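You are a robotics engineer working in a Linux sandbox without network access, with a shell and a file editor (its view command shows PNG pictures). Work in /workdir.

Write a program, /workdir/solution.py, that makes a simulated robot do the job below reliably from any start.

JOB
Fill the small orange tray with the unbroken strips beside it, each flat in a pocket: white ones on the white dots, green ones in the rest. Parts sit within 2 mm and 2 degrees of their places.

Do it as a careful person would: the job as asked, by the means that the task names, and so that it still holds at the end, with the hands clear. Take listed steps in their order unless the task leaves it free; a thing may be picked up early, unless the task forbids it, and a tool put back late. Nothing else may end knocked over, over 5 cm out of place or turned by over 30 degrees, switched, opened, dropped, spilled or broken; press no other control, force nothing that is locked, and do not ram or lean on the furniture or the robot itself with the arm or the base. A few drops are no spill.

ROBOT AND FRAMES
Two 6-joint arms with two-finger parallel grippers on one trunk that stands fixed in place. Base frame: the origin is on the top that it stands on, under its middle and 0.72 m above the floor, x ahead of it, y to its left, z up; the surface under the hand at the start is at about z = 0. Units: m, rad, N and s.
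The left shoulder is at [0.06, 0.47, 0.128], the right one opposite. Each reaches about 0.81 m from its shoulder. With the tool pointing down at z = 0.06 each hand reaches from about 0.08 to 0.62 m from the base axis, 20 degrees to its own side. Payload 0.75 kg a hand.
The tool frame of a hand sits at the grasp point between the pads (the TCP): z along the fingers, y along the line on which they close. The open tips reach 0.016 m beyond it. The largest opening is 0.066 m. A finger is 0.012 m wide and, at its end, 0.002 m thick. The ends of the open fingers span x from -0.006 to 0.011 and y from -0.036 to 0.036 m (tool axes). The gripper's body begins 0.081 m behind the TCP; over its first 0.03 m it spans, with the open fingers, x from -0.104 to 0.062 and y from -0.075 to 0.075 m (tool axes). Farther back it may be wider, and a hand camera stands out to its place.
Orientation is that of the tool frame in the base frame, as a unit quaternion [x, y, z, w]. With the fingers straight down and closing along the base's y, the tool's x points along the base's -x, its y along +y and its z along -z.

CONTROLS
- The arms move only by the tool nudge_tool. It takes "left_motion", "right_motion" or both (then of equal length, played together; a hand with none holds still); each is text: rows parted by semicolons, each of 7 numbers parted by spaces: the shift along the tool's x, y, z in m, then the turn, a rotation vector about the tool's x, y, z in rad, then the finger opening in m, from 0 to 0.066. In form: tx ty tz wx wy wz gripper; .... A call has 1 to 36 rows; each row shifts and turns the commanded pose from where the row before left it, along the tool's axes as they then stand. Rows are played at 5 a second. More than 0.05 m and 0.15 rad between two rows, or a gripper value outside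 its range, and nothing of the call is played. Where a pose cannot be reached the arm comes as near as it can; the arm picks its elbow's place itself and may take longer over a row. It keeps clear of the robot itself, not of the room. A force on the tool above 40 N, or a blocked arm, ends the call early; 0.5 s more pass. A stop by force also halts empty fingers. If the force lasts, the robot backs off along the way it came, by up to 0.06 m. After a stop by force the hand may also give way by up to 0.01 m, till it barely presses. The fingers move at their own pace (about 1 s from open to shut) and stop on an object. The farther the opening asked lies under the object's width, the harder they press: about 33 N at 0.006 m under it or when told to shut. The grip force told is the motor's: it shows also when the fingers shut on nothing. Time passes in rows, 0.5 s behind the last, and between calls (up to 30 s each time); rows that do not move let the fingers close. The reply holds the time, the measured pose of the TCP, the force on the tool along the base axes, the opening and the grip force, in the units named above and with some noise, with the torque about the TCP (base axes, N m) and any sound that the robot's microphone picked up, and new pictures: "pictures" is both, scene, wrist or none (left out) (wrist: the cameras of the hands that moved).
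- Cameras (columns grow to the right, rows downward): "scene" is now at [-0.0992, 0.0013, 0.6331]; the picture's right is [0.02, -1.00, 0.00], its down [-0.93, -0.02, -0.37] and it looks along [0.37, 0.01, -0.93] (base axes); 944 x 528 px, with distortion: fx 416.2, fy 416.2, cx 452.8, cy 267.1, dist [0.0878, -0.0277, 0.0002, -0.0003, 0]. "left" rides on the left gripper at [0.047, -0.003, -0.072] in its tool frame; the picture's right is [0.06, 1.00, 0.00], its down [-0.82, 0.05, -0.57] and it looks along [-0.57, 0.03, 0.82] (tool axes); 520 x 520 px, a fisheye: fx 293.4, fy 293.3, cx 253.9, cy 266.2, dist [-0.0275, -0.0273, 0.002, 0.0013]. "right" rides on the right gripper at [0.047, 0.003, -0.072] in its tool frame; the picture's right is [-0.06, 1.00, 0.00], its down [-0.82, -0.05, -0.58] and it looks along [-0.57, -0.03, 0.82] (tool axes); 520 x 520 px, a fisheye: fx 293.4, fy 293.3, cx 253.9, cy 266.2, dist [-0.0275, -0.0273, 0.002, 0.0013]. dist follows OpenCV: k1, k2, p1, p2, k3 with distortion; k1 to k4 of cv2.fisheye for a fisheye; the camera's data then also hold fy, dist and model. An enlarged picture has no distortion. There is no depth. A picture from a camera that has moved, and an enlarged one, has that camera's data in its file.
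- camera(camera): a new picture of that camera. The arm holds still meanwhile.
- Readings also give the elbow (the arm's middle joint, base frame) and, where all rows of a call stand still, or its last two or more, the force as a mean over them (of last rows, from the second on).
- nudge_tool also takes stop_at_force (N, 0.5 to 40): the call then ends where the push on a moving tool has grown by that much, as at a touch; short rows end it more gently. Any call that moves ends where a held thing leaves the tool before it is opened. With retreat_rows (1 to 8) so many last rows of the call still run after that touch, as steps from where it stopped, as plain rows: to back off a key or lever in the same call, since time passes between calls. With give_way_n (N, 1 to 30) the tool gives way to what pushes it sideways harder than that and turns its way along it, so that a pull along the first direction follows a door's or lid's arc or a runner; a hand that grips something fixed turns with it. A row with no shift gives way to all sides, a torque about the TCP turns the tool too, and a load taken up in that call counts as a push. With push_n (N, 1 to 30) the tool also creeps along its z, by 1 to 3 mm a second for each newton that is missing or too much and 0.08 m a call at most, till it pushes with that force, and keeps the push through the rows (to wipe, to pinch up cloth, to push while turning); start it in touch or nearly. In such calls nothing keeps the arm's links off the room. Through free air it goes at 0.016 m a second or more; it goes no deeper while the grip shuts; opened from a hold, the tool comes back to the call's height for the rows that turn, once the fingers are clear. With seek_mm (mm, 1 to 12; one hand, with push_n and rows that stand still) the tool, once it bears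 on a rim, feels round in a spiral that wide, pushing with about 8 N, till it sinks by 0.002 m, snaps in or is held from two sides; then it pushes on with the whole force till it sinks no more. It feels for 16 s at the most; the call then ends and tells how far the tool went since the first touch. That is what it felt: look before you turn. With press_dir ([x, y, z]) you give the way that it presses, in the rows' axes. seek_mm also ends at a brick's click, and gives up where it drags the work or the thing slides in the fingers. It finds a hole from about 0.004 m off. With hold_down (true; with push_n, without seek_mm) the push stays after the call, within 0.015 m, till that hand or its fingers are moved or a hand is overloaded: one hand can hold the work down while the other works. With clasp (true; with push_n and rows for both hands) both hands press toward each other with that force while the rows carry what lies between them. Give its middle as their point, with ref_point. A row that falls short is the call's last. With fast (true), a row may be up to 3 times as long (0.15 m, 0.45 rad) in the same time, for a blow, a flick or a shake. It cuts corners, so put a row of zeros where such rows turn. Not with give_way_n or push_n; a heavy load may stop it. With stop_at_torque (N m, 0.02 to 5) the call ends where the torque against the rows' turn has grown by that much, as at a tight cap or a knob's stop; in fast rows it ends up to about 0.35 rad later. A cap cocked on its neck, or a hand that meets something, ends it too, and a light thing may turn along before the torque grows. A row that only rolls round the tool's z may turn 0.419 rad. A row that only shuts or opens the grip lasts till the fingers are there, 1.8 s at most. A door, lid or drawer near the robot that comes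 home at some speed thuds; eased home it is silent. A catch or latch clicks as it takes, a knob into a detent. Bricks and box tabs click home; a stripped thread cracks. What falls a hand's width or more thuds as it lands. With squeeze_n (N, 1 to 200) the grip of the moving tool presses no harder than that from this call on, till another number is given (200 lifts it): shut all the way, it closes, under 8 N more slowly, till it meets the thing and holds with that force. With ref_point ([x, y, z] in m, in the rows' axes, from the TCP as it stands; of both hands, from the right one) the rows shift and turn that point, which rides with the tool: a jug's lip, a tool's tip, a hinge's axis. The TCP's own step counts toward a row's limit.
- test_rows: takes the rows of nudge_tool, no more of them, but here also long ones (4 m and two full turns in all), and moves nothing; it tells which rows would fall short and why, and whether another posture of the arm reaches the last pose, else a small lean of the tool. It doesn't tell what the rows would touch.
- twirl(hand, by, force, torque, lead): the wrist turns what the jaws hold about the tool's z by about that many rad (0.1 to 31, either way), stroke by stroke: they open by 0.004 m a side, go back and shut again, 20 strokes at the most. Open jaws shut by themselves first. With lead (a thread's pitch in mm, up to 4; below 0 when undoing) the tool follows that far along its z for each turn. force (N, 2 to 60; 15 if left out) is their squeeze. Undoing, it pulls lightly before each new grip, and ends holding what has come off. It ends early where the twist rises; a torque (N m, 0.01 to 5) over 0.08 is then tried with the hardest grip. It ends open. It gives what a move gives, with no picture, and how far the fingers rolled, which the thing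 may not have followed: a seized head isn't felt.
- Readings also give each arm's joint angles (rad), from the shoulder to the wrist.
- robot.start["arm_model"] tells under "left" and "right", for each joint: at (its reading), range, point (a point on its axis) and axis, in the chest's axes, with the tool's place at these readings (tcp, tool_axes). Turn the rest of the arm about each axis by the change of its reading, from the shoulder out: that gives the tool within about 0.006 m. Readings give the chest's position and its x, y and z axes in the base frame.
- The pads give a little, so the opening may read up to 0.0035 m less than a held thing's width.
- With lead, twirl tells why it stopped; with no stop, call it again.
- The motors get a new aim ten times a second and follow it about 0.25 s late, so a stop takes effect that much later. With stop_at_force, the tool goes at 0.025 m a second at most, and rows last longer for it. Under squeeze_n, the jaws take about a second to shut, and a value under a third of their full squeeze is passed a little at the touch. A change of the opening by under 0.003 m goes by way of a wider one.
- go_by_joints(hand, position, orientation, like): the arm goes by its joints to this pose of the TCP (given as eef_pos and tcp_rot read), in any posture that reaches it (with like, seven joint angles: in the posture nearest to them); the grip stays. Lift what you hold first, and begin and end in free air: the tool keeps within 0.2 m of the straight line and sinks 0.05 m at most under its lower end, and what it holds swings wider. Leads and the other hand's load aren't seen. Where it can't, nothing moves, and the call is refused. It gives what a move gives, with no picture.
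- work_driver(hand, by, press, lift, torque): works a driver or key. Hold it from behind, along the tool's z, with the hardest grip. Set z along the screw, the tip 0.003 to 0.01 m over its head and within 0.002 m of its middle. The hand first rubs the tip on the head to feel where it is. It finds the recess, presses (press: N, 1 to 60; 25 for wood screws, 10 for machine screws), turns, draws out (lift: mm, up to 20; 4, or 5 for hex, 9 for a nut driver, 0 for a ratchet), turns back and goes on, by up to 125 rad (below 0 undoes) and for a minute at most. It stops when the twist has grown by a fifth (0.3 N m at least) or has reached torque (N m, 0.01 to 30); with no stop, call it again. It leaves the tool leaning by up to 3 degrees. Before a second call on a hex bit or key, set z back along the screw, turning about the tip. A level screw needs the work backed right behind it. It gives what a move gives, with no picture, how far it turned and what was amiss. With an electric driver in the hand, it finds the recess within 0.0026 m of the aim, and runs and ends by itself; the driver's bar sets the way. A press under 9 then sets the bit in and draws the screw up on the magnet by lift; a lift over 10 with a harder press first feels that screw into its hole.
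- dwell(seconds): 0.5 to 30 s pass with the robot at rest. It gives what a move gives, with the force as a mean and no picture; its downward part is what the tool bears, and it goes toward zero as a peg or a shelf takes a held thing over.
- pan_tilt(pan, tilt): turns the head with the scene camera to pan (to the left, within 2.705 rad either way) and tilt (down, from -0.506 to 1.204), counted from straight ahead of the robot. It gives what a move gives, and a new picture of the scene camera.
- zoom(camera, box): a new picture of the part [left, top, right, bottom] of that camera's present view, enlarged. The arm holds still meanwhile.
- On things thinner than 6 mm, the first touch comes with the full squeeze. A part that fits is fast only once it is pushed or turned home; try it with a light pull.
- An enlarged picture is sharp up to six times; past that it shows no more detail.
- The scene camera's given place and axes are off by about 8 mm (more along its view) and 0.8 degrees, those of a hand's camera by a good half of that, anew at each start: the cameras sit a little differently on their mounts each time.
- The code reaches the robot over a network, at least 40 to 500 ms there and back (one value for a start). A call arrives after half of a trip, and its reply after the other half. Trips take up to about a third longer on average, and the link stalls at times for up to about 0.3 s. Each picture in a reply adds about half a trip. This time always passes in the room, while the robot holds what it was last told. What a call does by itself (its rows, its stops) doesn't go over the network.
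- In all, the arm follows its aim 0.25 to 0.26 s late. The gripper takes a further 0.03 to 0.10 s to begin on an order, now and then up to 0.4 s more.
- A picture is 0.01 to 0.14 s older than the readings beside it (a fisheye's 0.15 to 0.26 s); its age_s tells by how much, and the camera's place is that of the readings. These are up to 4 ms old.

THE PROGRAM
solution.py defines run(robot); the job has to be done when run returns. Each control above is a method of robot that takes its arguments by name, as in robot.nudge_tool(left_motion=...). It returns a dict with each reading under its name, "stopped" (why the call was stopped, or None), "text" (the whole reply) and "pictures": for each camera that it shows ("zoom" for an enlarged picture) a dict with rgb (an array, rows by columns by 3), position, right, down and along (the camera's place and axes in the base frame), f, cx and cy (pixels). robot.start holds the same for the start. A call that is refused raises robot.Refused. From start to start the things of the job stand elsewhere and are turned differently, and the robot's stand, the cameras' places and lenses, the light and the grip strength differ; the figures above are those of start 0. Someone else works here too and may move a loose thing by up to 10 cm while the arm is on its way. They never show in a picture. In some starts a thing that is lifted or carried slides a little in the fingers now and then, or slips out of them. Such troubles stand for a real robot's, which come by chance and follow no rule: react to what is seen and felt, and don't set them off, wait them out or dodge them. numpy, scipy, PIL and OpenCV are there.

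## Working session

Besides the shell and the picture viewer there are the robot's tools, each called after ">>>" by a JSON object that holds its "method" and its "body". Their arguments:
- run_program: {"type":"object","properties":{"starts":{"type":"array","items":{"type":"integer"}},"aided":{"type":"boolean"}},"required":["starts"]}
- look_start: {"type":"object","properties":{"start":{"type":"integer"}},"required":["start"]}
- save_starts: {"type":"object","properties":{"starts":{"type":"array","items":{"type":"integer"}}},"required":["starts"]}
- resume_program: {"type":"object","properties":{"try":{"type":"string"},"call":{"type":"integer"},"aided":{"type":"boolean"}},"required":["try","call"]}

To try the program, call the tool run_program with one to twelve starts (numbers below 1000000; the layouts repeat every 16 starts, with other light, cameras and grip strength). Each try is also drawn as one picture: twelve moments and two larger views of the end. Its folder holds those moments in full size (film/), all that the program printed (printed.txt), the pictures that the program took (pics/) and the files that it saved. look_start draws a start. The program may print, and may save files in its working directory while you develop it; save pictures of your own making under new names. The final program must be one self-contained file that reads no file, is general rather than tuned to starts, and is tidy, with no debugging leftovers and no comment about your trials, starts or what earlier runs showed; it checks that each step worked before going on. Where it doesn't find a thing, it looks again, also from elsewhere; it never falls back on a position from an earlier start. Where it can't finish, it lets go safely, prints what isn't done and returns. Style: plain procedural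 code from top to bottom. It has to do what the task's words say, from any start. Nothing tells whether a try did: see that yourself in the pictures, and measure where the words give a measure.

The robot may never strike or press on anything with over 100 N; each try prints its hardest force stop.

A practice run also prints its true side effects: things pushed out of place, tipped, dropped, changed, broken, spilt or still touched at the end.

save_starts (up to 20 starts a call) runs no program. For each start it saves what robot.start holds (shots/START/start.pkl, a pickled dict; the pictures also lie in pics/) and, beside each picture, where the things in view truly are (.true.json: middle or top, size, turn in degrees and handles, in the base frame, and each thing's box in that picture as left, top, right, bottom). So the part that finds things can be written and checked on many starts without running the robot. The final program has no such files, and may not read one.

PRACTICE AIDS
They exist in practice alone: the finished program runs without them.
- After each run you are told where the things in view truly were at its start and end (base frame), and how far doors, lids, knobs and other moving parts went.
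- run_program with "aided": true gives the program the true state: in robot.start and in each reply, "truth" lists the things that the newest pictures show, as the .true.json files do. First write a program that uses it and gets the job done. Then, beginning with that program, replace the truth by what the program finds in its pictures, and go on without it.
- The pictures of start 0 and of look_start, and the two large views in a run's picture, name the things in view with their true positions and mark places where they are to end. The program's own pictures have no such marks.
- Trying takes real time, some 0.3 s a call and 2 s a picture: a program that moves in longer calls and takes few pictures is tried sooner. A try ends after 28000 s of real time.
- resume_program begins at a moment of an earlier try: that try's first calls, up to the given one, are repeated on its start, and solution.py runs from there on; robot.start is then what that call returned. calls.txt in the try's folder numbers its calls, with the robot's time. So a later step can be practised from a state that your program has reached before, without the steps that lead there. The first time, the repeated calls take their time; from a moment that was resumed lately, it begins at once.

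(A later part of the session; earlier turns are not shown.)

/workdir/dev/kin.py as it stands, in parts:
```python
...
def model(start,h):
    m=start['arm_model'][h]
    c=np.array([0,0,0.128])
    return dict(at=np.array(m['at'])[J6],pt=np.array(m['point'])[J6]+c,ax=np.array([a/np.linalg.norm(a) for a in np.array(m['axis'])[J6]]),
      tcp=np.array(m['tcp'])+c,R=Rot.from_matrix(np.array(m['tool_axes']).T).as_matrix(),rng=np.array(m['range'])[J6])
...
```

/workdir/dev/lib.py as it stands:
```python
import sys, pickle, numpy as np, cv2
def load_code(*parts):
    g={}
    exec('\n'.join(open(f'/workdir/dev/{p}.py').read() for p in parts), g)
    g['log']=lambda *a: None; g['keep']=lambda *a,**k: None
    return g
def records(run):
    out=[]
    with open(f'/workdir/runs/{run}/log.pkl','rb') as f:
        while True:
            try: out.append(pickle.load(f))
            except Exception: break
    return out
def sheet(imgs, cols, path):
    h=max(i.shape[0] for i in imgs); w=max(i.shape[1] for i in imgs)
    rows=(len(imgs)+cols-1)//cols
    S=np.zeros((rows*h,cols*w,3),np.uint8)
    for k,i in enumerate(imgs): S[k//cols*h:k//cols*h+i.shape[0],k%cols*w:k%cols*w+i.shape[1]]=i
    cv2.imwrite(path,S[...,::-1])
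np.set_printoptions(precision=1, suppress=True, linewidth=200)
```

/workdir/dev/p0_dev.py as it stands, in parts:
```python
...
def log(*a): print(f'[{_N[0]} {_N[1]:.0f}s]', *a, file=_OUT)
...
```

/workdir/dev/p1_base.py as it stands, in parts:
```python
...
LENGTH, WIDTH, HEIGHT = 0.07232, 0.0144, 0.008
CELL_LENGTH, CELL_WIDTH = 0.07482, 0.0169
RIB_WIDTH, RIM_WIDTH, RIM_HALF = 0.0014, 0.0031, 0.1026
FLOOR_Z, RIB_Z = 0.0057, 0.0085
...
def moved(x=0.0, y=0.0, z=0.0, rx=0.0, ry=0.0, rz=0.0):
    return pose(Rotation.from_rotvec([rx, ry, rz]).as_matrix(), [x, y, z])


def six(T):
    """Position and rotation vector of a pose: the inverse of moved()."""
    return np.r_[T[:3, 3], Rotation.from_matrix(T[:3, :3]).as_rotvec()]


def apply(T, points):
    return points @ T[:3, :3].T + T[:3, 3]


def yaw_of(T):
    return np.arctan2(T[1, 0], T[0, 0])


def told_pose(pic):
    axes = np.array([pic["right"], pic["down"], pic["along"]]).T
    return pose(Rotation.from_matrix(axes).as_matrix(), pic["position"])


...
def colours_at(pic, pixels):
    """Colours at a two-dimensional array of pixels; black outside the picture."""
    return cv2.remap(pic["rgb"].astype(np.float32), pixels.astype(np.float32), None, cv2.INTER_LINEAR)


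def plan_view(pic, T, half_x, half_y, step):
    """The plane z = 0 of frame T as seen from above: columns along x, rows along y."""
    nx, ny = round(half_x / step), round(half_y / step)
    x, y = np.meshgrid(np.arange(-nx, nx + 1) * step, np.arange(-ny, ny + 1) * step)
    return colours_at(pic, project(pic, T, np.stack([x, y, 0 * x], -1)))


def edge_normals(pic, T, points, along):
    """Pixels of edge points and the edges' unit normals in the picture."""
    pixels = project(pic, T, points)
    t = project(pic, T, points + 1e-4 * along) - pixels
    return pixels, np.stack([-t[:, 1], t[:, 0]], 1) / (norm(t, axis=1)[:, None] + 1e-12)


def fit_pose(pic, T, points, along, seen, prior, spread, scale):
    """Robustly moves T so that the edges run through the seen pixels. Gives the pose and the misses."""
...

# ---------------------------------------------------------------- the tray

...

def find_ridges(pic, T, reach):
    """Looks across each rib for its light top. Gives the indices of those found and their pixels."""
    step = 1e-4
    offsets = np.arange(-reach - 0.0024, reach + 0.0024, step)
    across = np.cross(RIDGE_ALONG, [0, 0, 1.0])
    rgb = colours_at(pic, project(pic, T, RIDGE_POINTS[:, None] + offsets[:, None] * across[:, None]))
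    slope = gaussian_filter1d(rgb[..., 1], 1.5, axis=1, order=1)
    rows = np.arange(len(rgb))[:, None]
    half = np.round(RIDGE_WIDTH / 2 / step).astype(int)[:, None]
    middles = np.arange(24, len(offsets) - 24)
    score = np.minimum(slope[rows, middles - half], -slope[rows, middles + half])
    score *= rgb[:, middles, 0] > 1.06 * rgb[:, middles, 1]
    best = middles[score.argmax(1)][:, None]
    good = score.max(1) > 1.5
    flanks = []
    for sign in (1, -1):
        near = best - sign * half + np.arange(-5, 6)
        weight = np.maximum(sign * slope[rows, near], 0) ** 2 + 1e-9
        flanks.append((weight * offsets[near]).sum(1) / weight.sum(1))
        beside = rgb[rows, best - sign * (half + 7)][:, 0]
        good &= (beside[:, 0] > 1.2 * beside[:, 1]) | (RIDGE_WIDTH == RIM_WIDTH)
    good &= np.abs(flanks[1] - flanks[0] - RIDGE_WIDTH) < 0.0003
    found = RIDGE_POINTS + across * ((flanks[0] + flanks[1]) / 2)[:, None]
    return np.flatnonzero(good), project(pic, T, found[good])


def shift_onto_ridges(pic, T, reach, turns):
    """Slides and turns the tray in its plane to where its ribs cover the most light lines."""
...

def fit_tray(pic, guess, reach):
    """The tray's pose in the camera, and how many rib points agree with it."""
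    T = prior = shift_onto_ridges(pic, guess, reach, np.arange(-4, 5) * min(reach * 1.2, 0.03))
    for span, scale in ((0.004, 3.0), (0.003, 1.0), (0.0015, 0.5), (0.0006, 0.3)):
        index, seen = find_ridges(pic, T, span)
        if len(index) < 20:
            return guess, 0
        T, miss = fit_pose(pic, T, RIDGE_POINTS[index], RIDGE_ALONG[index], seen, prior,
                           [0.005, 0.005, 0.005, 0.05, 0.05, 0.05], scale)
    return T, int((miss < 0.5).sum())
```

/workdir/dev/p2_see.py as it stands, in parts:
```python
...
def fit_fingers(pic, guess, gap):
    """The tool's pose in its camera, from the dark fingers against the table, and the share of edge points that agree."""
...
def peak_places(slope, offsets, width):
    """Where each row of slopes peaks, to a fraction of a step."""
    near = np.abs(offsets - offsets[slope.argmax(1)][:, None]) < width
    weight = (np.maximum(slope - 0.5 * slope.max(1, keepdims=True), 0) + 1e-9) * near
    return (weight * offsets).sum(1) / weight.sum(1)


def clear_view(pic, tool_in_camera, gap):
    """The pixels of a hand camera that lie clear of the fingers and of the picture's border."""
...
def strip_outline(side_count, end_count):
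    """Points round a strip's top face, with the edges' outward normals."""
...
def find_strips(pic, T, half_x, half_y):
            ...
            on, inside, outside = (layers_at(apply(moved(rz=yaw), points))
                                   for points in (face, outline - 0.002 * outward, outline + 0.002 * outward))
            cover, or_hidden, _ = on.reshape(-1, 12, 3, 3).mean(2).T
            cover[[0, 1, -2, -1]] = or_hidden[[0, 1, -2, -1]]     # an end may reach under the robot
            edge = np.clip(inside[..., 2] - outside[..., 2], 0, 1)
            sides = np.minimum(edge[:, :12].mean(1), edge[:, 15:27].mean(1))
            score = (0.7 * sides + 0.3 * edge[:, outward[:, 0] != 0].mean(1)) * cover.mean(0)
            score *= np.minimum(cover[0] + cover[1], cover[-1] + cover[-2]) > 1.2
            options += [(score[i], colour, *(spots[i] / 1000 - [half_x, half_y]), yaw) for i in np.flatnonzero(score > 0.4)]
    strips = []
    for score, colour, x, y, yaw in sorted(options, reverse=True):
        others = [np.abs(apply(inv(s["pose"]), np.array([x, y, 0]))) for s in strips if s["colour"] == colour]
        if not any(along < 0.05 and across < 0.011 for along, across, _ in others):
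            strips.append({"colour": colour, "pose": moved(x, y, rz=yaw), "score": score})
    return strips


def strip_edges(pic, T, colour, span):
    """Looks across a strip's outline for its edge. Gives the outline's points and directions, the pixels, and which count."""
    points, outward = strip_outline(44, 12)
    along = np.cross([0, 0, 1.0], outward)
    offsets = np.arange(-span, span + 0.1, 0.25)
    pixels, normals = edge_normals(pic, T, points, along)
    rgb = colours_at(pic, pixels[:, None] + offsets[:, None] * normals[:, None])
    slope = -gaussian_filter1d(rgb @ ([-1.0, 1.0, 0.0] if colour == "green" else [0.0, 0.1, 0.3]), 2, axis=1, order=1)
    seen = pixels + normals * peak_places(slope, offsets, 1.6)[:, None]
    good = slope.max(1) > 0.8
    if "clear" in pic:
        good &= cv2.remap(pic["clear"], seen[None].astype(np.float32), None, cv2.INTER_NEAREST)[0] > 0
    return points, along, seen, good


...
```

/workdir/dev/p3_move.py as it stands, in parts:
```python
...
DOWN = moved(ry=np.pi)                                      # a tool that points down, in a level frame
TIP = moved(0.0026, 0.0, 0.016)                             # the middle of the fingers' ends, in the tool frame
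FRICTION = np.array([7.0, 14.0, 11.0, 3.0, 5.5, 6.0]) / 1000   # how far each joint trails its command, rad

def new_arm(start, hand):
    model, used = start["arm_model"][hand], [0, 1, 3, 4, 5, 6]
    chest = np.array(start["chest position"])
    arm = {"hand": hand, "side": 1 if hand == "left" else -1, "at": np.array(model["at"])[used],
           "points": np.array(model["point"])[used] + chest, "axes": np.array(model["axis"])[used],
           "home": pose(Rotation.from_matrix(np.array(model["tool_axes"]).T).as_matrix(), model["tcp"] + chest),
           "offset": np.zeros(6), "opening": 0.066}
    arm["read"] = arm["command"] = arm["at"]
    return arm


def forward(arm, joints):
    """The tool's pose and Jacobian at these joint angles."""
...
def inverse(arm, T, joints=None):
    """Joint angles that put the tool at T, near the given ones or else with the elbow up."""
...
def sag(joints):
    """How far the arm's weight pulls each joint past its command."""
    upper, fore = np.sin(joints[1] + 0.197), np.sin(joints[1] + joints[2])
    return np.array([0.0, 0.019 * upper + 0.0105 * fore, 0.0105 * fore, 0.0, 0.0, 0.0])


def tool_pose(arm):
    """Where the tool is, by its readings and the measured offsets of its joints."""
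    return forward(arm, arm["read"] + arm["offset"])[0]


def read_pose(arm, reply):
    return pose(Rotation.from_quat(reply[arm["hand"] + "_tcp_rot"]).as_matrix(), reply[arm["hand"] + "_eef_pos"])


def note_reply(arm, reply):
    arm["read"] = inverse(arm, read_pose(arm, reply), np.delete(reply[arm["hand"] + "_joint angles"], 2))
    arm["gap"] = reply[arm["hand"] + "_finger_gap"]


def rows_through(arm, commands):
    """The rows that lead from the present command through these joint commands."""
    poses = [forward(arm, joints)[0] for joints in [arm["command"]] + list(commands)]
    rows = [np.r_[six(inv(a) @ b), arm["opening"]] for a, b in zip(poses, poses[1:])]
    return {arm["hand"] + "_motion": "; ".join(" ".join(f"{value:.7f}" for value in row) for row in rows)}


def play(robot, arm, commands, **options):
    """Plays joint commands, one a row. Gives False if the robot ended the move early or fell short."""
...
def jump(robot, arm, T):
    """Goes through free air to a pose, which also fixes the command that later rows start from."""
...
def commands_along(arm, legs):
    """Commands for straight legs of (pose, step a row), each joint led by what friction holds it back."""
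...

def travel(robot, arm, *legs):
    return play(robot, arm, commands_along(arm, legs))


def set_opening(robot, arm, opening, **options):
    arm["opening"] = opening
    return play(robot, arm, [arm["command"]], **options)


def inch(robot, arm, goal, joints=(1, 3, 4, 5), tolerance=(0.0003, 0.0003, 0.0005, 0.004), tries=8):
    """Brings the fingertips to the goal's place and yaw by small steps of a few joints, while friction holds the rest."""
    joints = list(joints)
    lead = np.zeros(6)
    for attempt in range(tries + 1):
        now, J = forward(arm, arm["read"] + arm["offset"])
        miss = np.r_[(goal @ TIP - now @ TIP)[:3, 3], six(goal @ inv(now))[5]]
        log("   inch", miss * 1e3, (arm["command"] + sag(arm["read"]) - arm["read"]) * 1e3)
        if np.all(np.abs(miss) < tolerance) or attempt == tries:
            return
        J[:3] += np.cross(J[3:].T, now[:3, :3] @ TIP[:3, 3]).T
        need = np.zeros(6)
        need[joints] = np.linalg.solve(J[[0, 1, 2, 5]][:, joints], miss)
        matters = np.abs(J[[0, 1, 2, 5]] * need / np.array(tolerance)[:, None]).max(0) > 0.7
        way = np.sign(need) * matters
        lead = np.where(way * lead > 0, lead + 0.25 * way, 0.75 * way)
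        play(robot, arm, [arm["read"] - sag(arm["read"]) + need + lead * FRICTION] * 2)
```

```bash
cd /workdir/dev && mkdir -p old && cp p1_base.py p2_see.py p3_move.py old/ && python - <<'EOF'
from lib import *
g=load_code('p1_base'); P=g['POCKETS']
print([ (P[i][:2,3]+P[14-i][:2,3]).round(6).tolist() for i in (0,3,5,7)])
base=open('p1_base.py').read(); see=open('p2_see.py').read()
i=base.index('# ---------------------------------------------------------------- the tray')
open('p1_base.py','w').write(base[:i].rstrip()+'\n')
see=see[:see.index('def strip_edges')].replace('score > 0.4)','score > 0.55)')+'''def strip_edges(pic, T, colour, span, end_factor=1):
    """Looks across a strip's outline for its edge. Gives the points, their directions, the pixels and which of them count."""
    points, outward = strip_outline(44, 12)
    along = np.cross([0, 0, 1.0], outward)
    offsets = np.arange(-span - 3, span + 3.1, 0.25)
    pixels, normals = edge_normals(pic, T, points, along)
    normals[outward[:, 0] != 0] *= end_factor
    rgb = colours_at(pic, pixels[:, None] + offsets[:, None] * normals[:, None])
    mix, drop = ([-1.0, 1.0, 0.0], 0.65) if colour == "green" else ([0.0, 0.1, 0.3], 0.82)
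    level = gaussian_filter1d(rgb @ mix, 2, axis=1)
    inside, outside = level[:, :-24], level[:, 24:]
    slope = -np.gradient(level, axis=1)[:, 12:-12]
    is_edge = (slope > 0.6) & (inside > 0) & (np.minimum(outside, level[:, 18:-6]) < drop * inside)
    near = np.abs(offsets[12:-12] - offsets[12 + (slope * is_edge).argmax(1)][:, None]) < 1.6
    seen = pixels + normals * peak_places(slope * near, offsets[12:-12], 1.6)[:, None]
    good = is_edge.any(1)
    if "clear" in pic:
        good &= cv2.remap(pic["clear"], seen[None].astype(np.float32), None, cv2.INTER_NEAREST)[0] > 0
    return points, along, seen, good


def fit_strip(pic, guess, colour, spread, ends=(1, -1)):
    """The pose of a strip's top face in the camera, from its sides and the given ends; None if these don't show."""
    T = guess
    for span, end_factor in ((8, 3 if len(ends) == 1 else 1), (4, 1), (2.5, 1)):
        points, along, seen, good = strip_edges(pic, T, colour, span, end_factor)
        good &= np.isin(along[:, 1], (0, *ends))
        T, miss = fit_pose(pic, T, points[good], along[good], seen[good], guess, spread, span * end_factor / 5)
    good[good] = miss < 0.8
    parts = [along[:, 0] == 1, along[:, 0] == -1] + [along[:, 1] == end for end in ends]
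    pic["debug"] = (seen, good, T, np.array([good[part].mean() for part in parts]))
    return T if min(good[part].mean() for part in parts) >= 0.25 else None
'''
open('p2_see.py','w').write(see)
EOF
cat > p2_tray.py <<'EOF'


# ---------------------------------------------------------------- the tray

def pocket_poses():
    """The herringbone's pockets in the order of filling, at the height of the ribs' tops.

    Each x axis points to the end that stands out past the strips laid before it, where the fingers have room."""
    a, b = CELL_LENGTH, CELL_WIDTH
    outer = moved(rz=-np.pi / 4) @ moved((a - b) / 2, -(a + b) / 2)
    columns = [(moved(rz=np.pi / 4), -1), (outer, 1), (moved(rz=np.pi) @ outer, 1)]
    return ([middle @ moved(k * b, side * k * b, RIB_Z) for middle, side in columns for k in range(-2, 3)],
            [side for _, side in columns for _ in range(5)])


def ridge_points():
    """Points on the middle lines of the ribs and the rim, with their directions and widths."""
    rows = {}
    for cell in POCKETS:
        for side in (1, -1):
            spots = [((x, side * CELL_WIDTH / 2, 0), 0) for x in np.linspace(-0.45, 0.45, 14) * CELL_LENGTH]
            spots += [((side * CELL_LENGTH / 2, y, 0), 1) for y in np.linspace(-0.3, 0.3, 4) * CELL_WIDTH]
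            for spot, axis in spots:
                point = apply(cell, np.array(spot))
                rows[tuple(np.round(point / 0.003))] = np.r_[point, cell[:3, axis], RIB_WIDTH]
    for turn in np.arange(4) * np.pi / 2:
        side = moved(rz=turn)
        for y in np.linspace(-0.94, 0.94, 50) * RIM_HALF:
            rows[turn, y] = np.r_[apply(side, np.array([RIM_HALF, y, RIB_Z])), side[:3, 1], RIM_WIDTH]
    table = np.array(list(rows.values()))
    return table[:, :3], table[:, 3:6], table[:, 6]


POCKETS, FREE_SIDE = pocket_poses()                 # the free side is that of the pocket to be filled next
SEATED = moved(z=FLOOR_Z + HEIGHT - RIB_Z)          # the top of a strip in its pocket
RIDGE_POINTS, RIDGE_ALONG, RIDGE_WIDTH = ridge_points()


def is_orange(rgb):
    return (rgb[..., 0] > 1.2 * rgb[..., 1]) & (rgb[..., 0] > 1.3 * rgb[..., 2])


def find_orange_square(pic):
    """The rough pose of an orange square of the tray's size on the table, or None."""
    step, middle = 0.004, moved(0.3, 0.0, RIB_Z)
    orange = is_orange(plan_view(pic, inv(told_pose(pic)) @ middle, 0.5, 0.7, step)).astype(np.float32)
    y, x = np.mgrid[-45:46, -45:46] * step
    best = (0.6, None)
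    for yaw in np.radians(np.arange(-45, 45, 2)):
        out = np.maximum(np.abs(x * np.cos(yaw) + y * np.sin(yaw)), np.abs(y * np.cos(yaw) - x * np.sin(yaw))) - RIM_HALF
        inner, outer = np.abs(out + 0.006) < 0.007, np.abs(out - 0.01) < 0.007
        _, score, _, at = cv2.minMaxLoc(cv2.filter2D(orange, -1, inner / inner.sum() - outer / outer.sum()))
        if score > best[0]:
            best = (score, middle @ moved(at[0] * step - 0.5, at[1] * step - 0.7, -RIB_Z, rz=yaw))
    log("square", best[0])
    return best[1]


EOF
python - <<'EOF'
old=open('/workdir/dev/old/p1_base.py').read()
a=old.index('def find_ridges'); b=old.index('def fit_tray')
open('/workdir/dev/p2_tray.py','a').write(old[a:b]+'''def fit_tray(pic, guess, reach, laid):
    """The tray's pose in the camera, from its ribs and the strips laid in it, and how many points agree with it."""
    T = prior = shift_onto_ridges(pic, guess, reach, np.arange(-4, 5) * min(reach * 1.2, 0.03))
    for span, scale in ((0.004, 3.0), (0.003, 1.0), (0.0015, 0.5), (0.0006, 0.3)):
        index, seen = find_ridges(pic, T, span)
        marks = [np.hstack([RIDGE_POINTS[index], RIDGE_ALONG[index], seen])]
        for strip in laid.values():
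            place = strip["pose"]
            points, along, seen, good = strip_edges(pic, T @ place, strip["colour"], round(2 + 1500 * span))
            good &= np.cross(along, inv(T @ place)[:3, 3] - points)[:, 2] > 0       # edges whose side face is turned away
            marks.append(np.hstack([apply(place, points), along @ place[:3, :3].T, seen])[good][::3])
        points, along, seen = np.hsplit(np.vstack(marks), [3, 6])
        if len(index) < 20:
            return guess, 0
        T, miss = fit_pose(pic, T, points, along, seen, prior, [0.005, 0.005, 0.005, 0.05, 0.05, 0.05], scale)
    pic["debug2"] = (len(index), int((miss[:len(index)] < 0.5).sum()), len(miss), int((miss < 0.5).sum()))
    return T, int((miss < 0.5).sum())
''')
mv=open('/workdir/dev/p3_move.py').read()
mv=mv.replace('[7.0, 14.0, 11.0, 3.0, 5.5, 6.0]','[5.5, 12.0, 8.0, 2.5, 2.0, 4.0]')
mv=mv.replace('''           "offset": np.zeros(6), "opening": 0.066}''','''           "range": np.array(model["range"])[used], "offset": np.zeros(6), "opening": 0.066, "strip": None}''')
mv=mv[:mv.index('def travel')]+'''def travel(robot, arm, *legs):
    if not play(robot, arm, commands_along(arm, legs)):
        raise RuntimeError("a move ended early")


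def settle(robot, arm, goal, tolerance, pace=0.004):
    """Goes to a pose and corrects until the fingertips read within the tolerances along the tool's axes."""
    aim = goal
    for attempt in range(6):
        travel(robot, arm, (aim, pace))
        miss = (inv(goal @ TIP) @ tool_pose(arm) @ TIP)[:3, 3]
        log("   settle", miss * 1e3)
        if np.all(np.abs(miss) < tolerance):
            return
        aim = aim @ moved(*np.clip(-miss * (0.5 if attempt else 0.2), -0.001, 0.001))


def rest(robot, arm, opening):
    """Takes the push off the joints, then moves the fingers."""
    play(robot, arm, [arm["read"] - sag(arm["read"])])
    arm["opening"] = opening
    play(robot, arm, [arm["command"]])


def rise(robot, arm):
    """Goes straight up to the carrying height. After a move that ended early, it also fixes the command anew."""
    up = moved(z=max(CARRY_Z - tool_pose(arm)[2, 3], 0.0)) @ tool_pose(arm)
    if up[2, 3] - tool_pose(arm)[2, 3] > 0.012:
        play(robot, arm, commands_along(arm, [(up, 0.01)]))
    if arm["adrift"]:
        jump(robot, arm, moved(z=0.01) @ forward(arm, arm["read"])[0])


def station(arm, T):
    """The place, clear of the robot's body, where a hand turns to or from the heading of pose T."""
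    return moved(0.22, arm["side"] * 0.19, CARRY_Z, rz=yaw_of(T @ DOWN)) @ DOWN


def go_over(robot, arm, T, height):
    """Takes the hand to that height over a pose, by way of its station unless it is there already."""
    rise(robot, arm)
    now, goal = tool_pose(arm), moved(z=height) @ T
    legs = []
    if norm(six(inv(now) @ goal) / [0.06, 0.06, 0.06, 0.5, 0.5, 0.3]) > 1:
        legs = [(station(arm, now), 0.035), (station(arm, goal), 0.035), (moved(z=max(CARRY_Z - goal[2, 3], 0)) @ goal, 0.03)]
    arm["parked"] = False
    travel(robot, arm, *legs, (goal, 0.01))


def park(robot, arm):
    """Takes the hand out of the other hand's way and out of the head camera's view of the work."""
    place = moved(0.30, arm["side"] * 0.46, 0.2) @ DOWN
    if "parked" not in arm:
        jump(robot, arm, place)
    elif not arm["parked"]:
        go_over(robot, arm, place, 0.0)
    arm["parked"] = True


def can_reach(robot, arm, T, margin):
    """Whether the hand can come down to a pose, with that margin toward the head's pole and its own base."""
    joints = inverse(arm, T)
    spare = np.minimum(joints - arm["offset"] - arm["range"][:, 0], arm["range"][:, 1] - joints + arm["offset"])
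    if np.any(spare < [0.15, 0.15, 0.45, 0.15, 0.15, 0.17]) or norm(forward(arm, joints)[0] - T) > 1e-3:
        return False
    poses = [T] + [moved(*margin * way / norm(way)) @ T for way in (-T[:2, 3], arm["points"][0, :2] - T[:2, 3])]
    way = [inverse(arm, moved(z=height) @ P, joints) for height in (0.03, 0.0) for P in poses]
    turn = np.linspace(inverse(arm, station(arm, tool_pose(arm))), inverse(arm, station(arm, T)), 4)
    rows = rows_through(arm, [*turn, *way, *(way - arm["offset"])])
    return "every row is in reach" in robot.test_rows(**rows)["text"]


def look(robot, arm):
    """A picture from the hand's camera, with the camera's pose and the pixels that the fingers leave clear."""
    reply = robot.nudge_tool(**rows_through(arm, [arm["command"]]), pictures="wrist")
    note_reply(arm, reply)
    pic = reply["pictures"][arm["hand"]]
    if "eye" not in arm:
        tool, share = fit_fingers(pic, inv(told_pose(pic)) @ read_pose(arm, reply), arm["gap"])
        log("fingers", share, six(inv(tool)) * 1e3)
        if share < 0.7:
            raise RuntimeError("the fingers don't show clearly")
        arm["eye"] = inv(tool)
    pic["pose"], pic["clear"] = tool_pose(arm) @ arm["eye"], clear_view(pic, inv(arm["eye"]), arm["gap"])
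    return pic
'''
mv=mv.replace('''FRICTION = np''','''CARRY_Z = 0.056                                             # the tool's height on its way across the table
FRICTION = np''')
open('/workdir/dev/p3_move.py','w').write(mv)
EOF
cat > t_fit.py <<'EOF'
from lib import *
globals().update(load_code('p1_base','p2_see','p2_tray'))
for run in ('008_start5','008_start8','008_start12'):
  R=records(run)
  print(fit_tray(R[0][2]['pic'],R[0][2]['T'],0.03,{})[1], fit_tray(R[0][2]['pic'],R[0][2]['T']@moved(rz=np.pi/2),0.03,{})[1])
  for tag,n,d in R:
    if tag in('laid','strip','held'):
        pic=d['pic']; pic['clear']=cv2.erode(1-pic['fingers'],np.ones((3,3)),borderValue=0); out=[]
        for ends in ((1,-1),(1,)):
            T=fit_strip(pic,d['guess'],d['colour'],[0.005, 0.005, 0.005, 0.02, 0.05, 0.05],ends)
            X=inv(d['guess'])@pic['debug'][2]
            out+=[T is not None,pic['debug'][3]*100,apply(X,np.array([0.029,0,0]))*1e3,round(six(X)[4]*1e3)]
        print(tag,n,d['colour'],*out)
EOF
python t_fit.py
```

```text
[[-0.007967, -0.0], [-0.007967, -0.0], [0.015933, -0.0], [0.015933, -0.0]]
511 200
strip 13 green True [ 97.7 100.  100.  100. ] [28.2 -0.3  1.8] 1 True [ 97.7 100.  100. ] [28.3 -0.3  1.7] 3
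strip 23 green True [ 90.9  93.2 100.  100. ] [30.3  0.5 -1.4] -38 True [ 95.5  93.2 100. ] [29.8  0.4 -1. ] -50
held 26 green False [40.9  0.   0.  66.7] [27.4  0.8 -0.1] -2 False [38.6  0.   0. ] [29.   0.9 -0. ] -1
laid 50 green False [0. 0. 0. 0.] [29.  0. -0.] 0 False [0. 0. 0.] [29.  0. -0.] 0
strip 53 white True [100. 100. 100. 100.] [28.8 -0.4  1.4] -18 True [100. 100. 100.] [29.2 -0.4  0.7] -4
strip 56 white True [ 90.9  93.2 100.  100. ] [28.9  0.3 -0.6] -36 True [ 95.5 100.  100. ] [29.6  0.3 -1.6] -15
held 59 white False [ 75.   77.3   0.  100. ] [29.   0.2 -1.2] -35 False [75.  77.3  0. ] [29.1  0.2 -1.1] -36
laid 85 white True [100.  100.  100.   91.7] [29.2  0.6 -0.1] 1 True [100. 100. 100.] [29.4  0.6 -0.5] 9
strip 95 green True [100.   65.9 100.  100. ] [28.  -0.1  2.2] 2 True [100.   65.9 100. ] [28.3 -0.1  1.9] 8
strip 103 green True [100. 100. 100. 100.] [30.2  0.2 -2.2] -36 True [100. 100. 100.] [29.9  0.2 -2. ] -41
held 106 green True [ 72.7  68.2 100.  100. ] [29.5  0.  -2.6] -39 True [ 72.7  68.2 100. ] [29.4  0.  -2.5] -40
laid 132 green True [100. 100. 100. 100.] [28.7  0.7  0.1] 8 True [100. 100. 100.] [28.3  0.7  0.4] -2
strip 135 white True [100.   95.5 100.  100. ] [29.2 -0.2  0.5] 21 True [ 97.7  95.5 100. ] [28.4 -0.3  1.7] -4
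strip 141 white True [ 97.7 100.  100.  100. ] [29.8  0.1 -1.3] -48 True [ 97.7 100.  100. ] [29.9  0.1 -1.3] -48
held 144 white False [ 72.7  70.5   0.  100. ] [29.3  0.  -1.9] -40 False [70.5 70.5  0. ] [29.1  0.  -2. ] -38
laid 170 white True [100.   93.2 100.  100. ] [28.5  0.4  0. ] 6 True [100.   86.4 100. ] [29.6  0.4 -2. ] 44
511 199
strip 13 green True [ 95.5  84.1 100.   91.7] [28.8  0.1 -0.1] -18 True [ 90.9  84.1 100. ] [29.1  0.1 -0.4] 6
strip 23 green True [90.9 75.  91.7 66.7] [29.7  0.2 -1.3] -38 True [81.8 81.8 91.7] [30.9  0.2 -2.5] -4
held 26 green True [50.  61.4 83.3 91.7] [30.8 -0.  -1.1] -37 False [56.8 59.1 16.7] [30.   0.  -2.1] -24
laid 47 green True [ 97.7  93.2 100.   91.7] [30.4 -0.5  2.7] -18 True [ 97.7  88.6 100. ] [29.4 -0.5  3.9] -33
strip 50 white True [100. 100. 100. 100.] [28.8  0.  -0.1] 8 True [100. 100. 100.] [29.6  0.1 -1.5] 36
strip 57 white True [100. 100. 100. 100.] [28.7 -0.5 -0.7] -46 True [ 97.7  97.7 100. ] [28.2 -0.5  0.1] -59
held 60 white True [ 65.9  75.   83.3 100. ] [27.8 -0.3  3.4] -124 True [68.2 72.7 91.7] [30.6 -0.  -0.6] -51
laid 79 white True [ 97.7 100.  100.   75. ] [28.6  0.3  0. ] -1 True [ 97.7 100.  100. ] [29.3  0.3 -1.2] 20
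strip 89 green True [100. 100. 100. 100.] [28.8  0.   0.9] 9 True [100. 100. 100.] [28.2  0.1  1.6] -7
strip 98 green True [100. 100. 100. 100.] [29.6  0.7 -1.2] -45 True [100. 100. 100.] [29.9  0.7 -1.4] -40
held 101 green True [ 72.7  65.9 100.  100. ] [28.6 -0.  -2.8] -38 True [ 72.7  68.2 100. ] [29.3 -0.1 -3.3] -26
laid 123 green True [100.   70.5  58.3 100. ] [29.3  0.9  1.5] -6 True [97.7 72.7 58.3] [27.7  1.1  3.1] -40
strip 126 white True [100. 100. 100. 100.] [29.5 -0.  -0.5] 41 True [100. 100. 100.] [28.7  0.   1. ] 17
strip 133 white True [100. 100. 100. 100.] [28.6  0.7 -0.1] -61 True [100.   97.7 100. ] [28.2  0.8  0.3] -69
held 136 white True [ 77.3  79.5  50.  100. ] [28.8  0.  -0.5] -67 True [79.5 79.5 50. ] [28.   0.   0.4] -85
laid 158 white True [100. 100. 100. 100.] [28.5  0.5 -0.1] 10 True [100. 100. 100.] [28.7  0.5 -0.4] 16
511 200
strip 13 green True [100. 100. 100. 100.] [28.4  0.1  0.7] 5 True [100. 100. 100.] [28.9  0.1  0.2] 18
strip 23 green True [ 97.7 100.  100.  100. ] [29.9  0.  -1.5] -40 True [100. 100. 100.] [29.5 -0.  -1.1] -49
held 26 green True [ 70.5  70.5 100.  100. ] [29.8  0.1 -0.5] -38 True [ 70.5  68.2 100. ] [30.5  0.2 -1.1] -26
laid 48 green True [100. 100. 100. 100.] [29.9 -0.   2.3] -16 True [100. 100. 100.] [29.3 -0.   3. ] -34
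strip 51 white True [100. 100. 100. 100.] [28.6 -0.1  0.1] -22 True [100. 100. 100.] [28.7 -0.1 -0.1] -19
strip 55 white True [100. 100. 100. 100.] [29.   0.1 -0.9] -9 True [100.   97.7 100. ] [28.8  0.1 -0.7] -13
held 58 white False [ 75.  75.   0. 100.] [28.5  0.1 -1.2] -16 True [61.4 59.1 33.3] [39.1  0.1 -0.1] -39
laid 84 white True [ 61.4  97.7  58.3 100. ] [30.2  0.4  3.2] -56 True [ 72.7 100.   66.7] [30.9  0.4  2.1] -66
strip 94 green True [100. 100. 100. 100.] [31.3 -0.6 -6.2] 22 True [100. 100. 100.] [30.5 -0.5 -5.1] 3
strip 103 green True [100.   93.2 100.  100. ] [28.8 -0.4  0.4] -46 True [100.   95.5 100. ] [28.1 -0.4  1. ] -61
held 106 green True [ 70.5  54.5 100.  100. ] [29.4 -0.1  0.1] -60 True [ 70.5  54.5 100. ] [29.5 -0.1 -0. ] -59
laid 128 green True [100.   93.2 100.  100. ] [29.7  0.8  3. ] 13 True [100.   95.5 100. ] [30.2  0.7  2.5] 23
strip 131 white True [100. 100. 100. 100.] [29.6 -0.1 -5.1] 26 True [100. 100. 100.] [29.7 -0.1 -5.2] 27
strip 141 white True [100.   88.6 100.  100. ] [28.4  0.3  1.2] -52 True [100.   88.6 100. ] [28.8  0.2  0.7] -41
held 144 white False [ 77.3  79.5   0.  100. ] [27.7  0.   1.3] -44 False [72.7 75.   0. ] [29.   0.   1.2] -38
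laid 170 white True [ 97.7 100.  100.  100. ] [28.6 -0.1 -0. ] -3 True [ 97.7 100.  100. ] [29.3 -0.2 -1.3] 16
```

```bash
cd /workdir && ls -la . dev dev/old && cat dev/p1_base.py dev/p0_dev.py
```

```text
.:
total 60
drwxr-xr-x  7 agent agent  4096 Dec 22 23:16 .
drwxr-xr-x 22 root  root   4096 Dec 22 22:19 ..
drwxr-xr-x  3 agent agent  4096 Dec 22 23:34 dev
-rw-r--r--  1 agent agent     0 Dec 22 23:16 log.pkl
-rw-r--r--  1 agent agent     0 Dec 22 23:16 out.txt
drwxr-xr-x  2 agent agent  4096 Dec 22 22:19 pics
drwxr-xr-x 22 agent agent  4096 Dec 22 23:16 runs
drwxr-xr-x 38 agent agent  4096 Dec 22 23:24 shots
-rw-r--r--  1 agent agent 25266 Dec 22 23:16 solution.py
drwxr-xr-x  3 agent agent  4096 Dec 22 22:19 start0

dev:
total 22168
drwxr-xr-x 3 agent agent     4096 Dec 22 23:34 .
drwxr-xr-x 7 agent agent     4096 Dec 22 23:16 ..
-rw-r--r-- 1 agent agent      740 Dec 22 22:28 a1.py
-rw-r--r-- 1 agent agent     1645 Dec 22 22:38 a2.py
-rw-r--r-- 1 agent agent     1285 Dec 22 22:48 a3.py
-rw-r--r-- 1 agent agent      674 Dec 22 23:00 b1.py
-rw-r--r-- 1 agent agent      479 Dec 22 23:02 b2.py
-rw-r--r-- 1 agent agent     1423 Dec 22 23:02 b3.py
-rw-r--r-- 1 agent agent      916 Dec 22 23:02 b4.py
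-rw-r--r-- 1 agent agent      783 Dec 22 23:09 b5.py
-rw-r--r-- 1 agent agent      983 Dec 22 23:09 b6.py
-rw-r--r-- 1 agent agent      788 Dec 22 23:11 b7.py
-rw-r--r-- 1 agent agent      649 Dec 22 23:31 b8.py
-rw-r--r-- 1 agent agent     2823 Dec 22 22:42 fing.py
-rw-r--r-- 1 agent agent      434 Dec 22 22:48 fing2.py
-rw-r--r-- 1 agent agent     2772 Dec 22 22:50 fing3.py
-rw-r--r-- 1 agent agent 12847678 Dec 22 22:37 geo.pkl
-rw-r--r-- 1 agent agent     1168 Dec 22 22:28 kin.py
-rw-r--r-- 1 agent agent      787 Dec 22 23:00 lib.py
drwxr-xr-x 2 agent agent     4096 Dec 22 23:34 old
-rw-r--r-- 1 agent agent  2099701 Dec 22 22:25 ov0.png
-rw-r--r-- 1 agent agent  2028621 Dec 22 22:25 ov1.png
-rw-r--r-- 1 agent agent  1975753 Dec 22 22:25 ov2.png
-rw-r--r-- 1 agent agent  2062946 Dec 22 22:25 ov3.png
-rw-r--r-- 1 agent agent     1174 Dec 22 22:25 overview.py
-rw-r--r-- 1 agent agent      901 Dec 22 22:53 p0_dev.py
-rw-r--r-- 1 agent agent     3412 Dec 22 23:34 p1_base.py
-rw-r--r-- 1 agent agent     8356 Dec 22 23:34 p2_see.py
-rw-r--r-- 1 agent agent     6327 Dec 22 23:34 p2_tray.py
-rw-r--r-- 1 agent agent     9711 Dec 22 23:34 p3_move.py
-rw-r--r-- 1 agent agent      756 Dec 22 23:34 t_fit.py
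-rw-r--r-- 1 agent agent     1000 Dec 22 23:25 t_scene.py
-rw-r--r-- 1 agent agent     4838 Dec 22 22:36 traygeo.py
-rw-r--r-- 1 agent agent  1508587 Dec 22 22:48 v.png
-rw-r--r-- 1 agent agent     1311 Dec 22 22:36 vis.py
-rw-r--r-- 1 agent agent     6369 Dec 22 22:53 x1.py
-rw-r--r-- 1 agent agent      899 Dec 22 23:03 x2.py
-rw-r--r-- 1 agent agent     2727 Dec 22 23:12 x3.py
-rw-r--r-- 1 agent agent     3034 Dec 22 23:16 x4.py

dev/old:
total 32
drwxr-xr-x 2 agent agent 4096 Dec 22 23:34 .
drwxr-xr-x 3 agent agent 4096 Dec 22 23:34 ..
-rw-r--r-- 1 agent agent 7868 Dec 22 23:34 p1_base.py
-rw-r--r-- 1 agent agent 7702 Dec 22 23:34 p2_see.py
-rw-r--r-- 1 agent agent 6974 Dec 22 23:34 p3_move.py
import numpy as np
import cv2
from numpy.linalg import inv, norm
from scipy.ndimage import gaussian_filter1d
from scipy.spatial.transform import Rotation

# The parts, in metres. The tray's frame lies on the table under its middle.
LENGTH, WIDTH, HEIGHT = 0.07232, 0.0144, 0.008
CELL_LENGTH, CELL_WIDTH = 0.07482, 0.0169
RIB_WIDTH, RIM_WIDTH, RIM_HALF = 0.0014, 0.0031, 0.1026
FLOOR_Z, RIB_Z = 0.0057, 0.0085


# ---------------------------------------------------------------- poses and cameras

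def pose(rotation, position):
    T = np.eye(4)
    T[:3, :3], T[:3, 3] = rotation, position
    return T


def moved(x=0.0, y=0.0, z=0.0, rx=0.0, ry=0.0, rz=0.0):
    return pose(Rotation.from_rotvec([rx, ry, rz]).as_matrix(), [x, y, z])


def six(T):
    """Position and rotation vector of a pose: the inverse of moved()."""
    return np.r_[T[:3, 3], Rotation.from_matrix(T[:3, :3]).as_rotvec()]


def apply(T, points):
    return points @ T[:3, :3].T + T[:3, 3]


def yaw_of(T):
    return np.arctan2(T[1, 0], T[0, 0])


def told_pose(pic):
    axes = np.array([pic["right"], pic["down"], pic["along"]]).T
    return pose(Rotation.from_matrix(axes).as_matrix(), pic["position"])


def project(pic, T, points):
    """Pixels of points given in a frame whose pose in the camera is T."""
    x, y, z = np.moveaxis(apply(T, points), -1, 0)
    k = pic.get("dist", np.zeros(5))
    if pic.get("model") == "fisheye":
        r = np.hypot(x, y) + 1e-12
        angle = np.minimum(np.arctan2(r, z), 1.5)
        a2 = angle * angle
        scale = angle * (1 + a2 * (k[0] + a2 * (k[1] + a2 * (k[2] + a2 * k[3])))) / r
    else:
        r2 = (x * x + y * y) / (z * z)
        scale = (1 + r2 * (k[0] + r2 * (k[1] + r2 * k[4]))) / z
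    return np.stack([pic["f"] * x * scale + pic["cx"], pic.get("fy", pic["f"]) * y * scale + pic["cy"]], -1)


def colours_at(pic, pixels):
    """Colours at a two-dimensional array of pixels; black outside the picture."""
    return cv2.remap(pic["rgb"].astype(np.float32), pixels.astype(np.float32), None, cv2.INTER_LINEAR)


def plan_view(pic, T, half_x, half_y, step):
    """The plane z = 0 of frame T as seen from above: columns along x, rows along y."""
    nx, ny = round(half_x / step), round(half_y / step)
    x, y = np.meshgrid(np.arange(-nx, nx + 1) * step, np.arange(-ny, ny + 1) * step)
    return colours_at(pic, project(pic, T, np.stack([x, y, 0 * x], -1)))


def edge_normals(pic, T, points, along):
    """Pixels of edge points and the edges' unit normals in the picture."""
    pixels = project(pic, T, points)
    t = project(pic, T, points + 1e-4 * along) - pixels
    return pixels, np.stack([-t[:, 1], t[:, 0]], 1) / (norm(t, axis=1)[:, None] + 1e-12)


def fit_pose(pic, T, points, along, seen, prior, spread, scale):
    """Robustly moves T so that the edges run through the seen pixels. Gives the pose and the misses."""
    for _ in range(8):
        pixels, normals = edge_normals(pic, T, points, along)
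        miss = ((seen - pixels) * normals).sum(1)
        J = np.stack([((project(pic, T @ moved(*d), points) - pixels) * normals).sum(1) / 1e-5
                      for d in 1e-5 * np.eye(6)], 1)
        weight = 1 / (scale ** 2 + miss ** 2)
        pull = 1 / np.square(spread)
        step = np.linalg.solve((J.T * weight) @ J + np.diag(pull), (J.T * weight) @ miss + pull * six(inv(T) @ prior))
        T = T @ moved(*step)
    return T, np.abs(miss)


import pickle as _pk, time as _tm
_OUT = open('out.txt', 'w', buffering=1)
_LOG = open('log.pkl', 'wb')
np.set_printoptions(precision=1, suppress=True, linewidth=200)
_N = [0, 0.0]
def log(*a): print(f'[{_N[0]} {_N[1]:.0f}s]', *a, file=_OUT)
def keep(tag, **kw): _pk.dump((tag, _N[0], kw), _LOG); _LOG.flush()
class Spy:
    def __init__(s, r): s.r = r; s.start = r.start; s.Refused = r.Refused
    def __getattr__(s, name):
        def call(**kw):
            reply = getattr(s.r, name)(**kw)
            _N[0] += 1; _N[1] = reply.get('time_s', _N[1]); s.last = reply
            odd = [l for l in reply['text'].split('\n') if not l.startswith(('left_', 'right_', 'time_s', 'chest', 'head', 'taken', 'every row')) and 'joints allow' not in l and 'of its own' not in l]
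            if odd or reply['stopped']: log('  REPLY', name, reply['stopped'], odd)
            return reply
        return call
```

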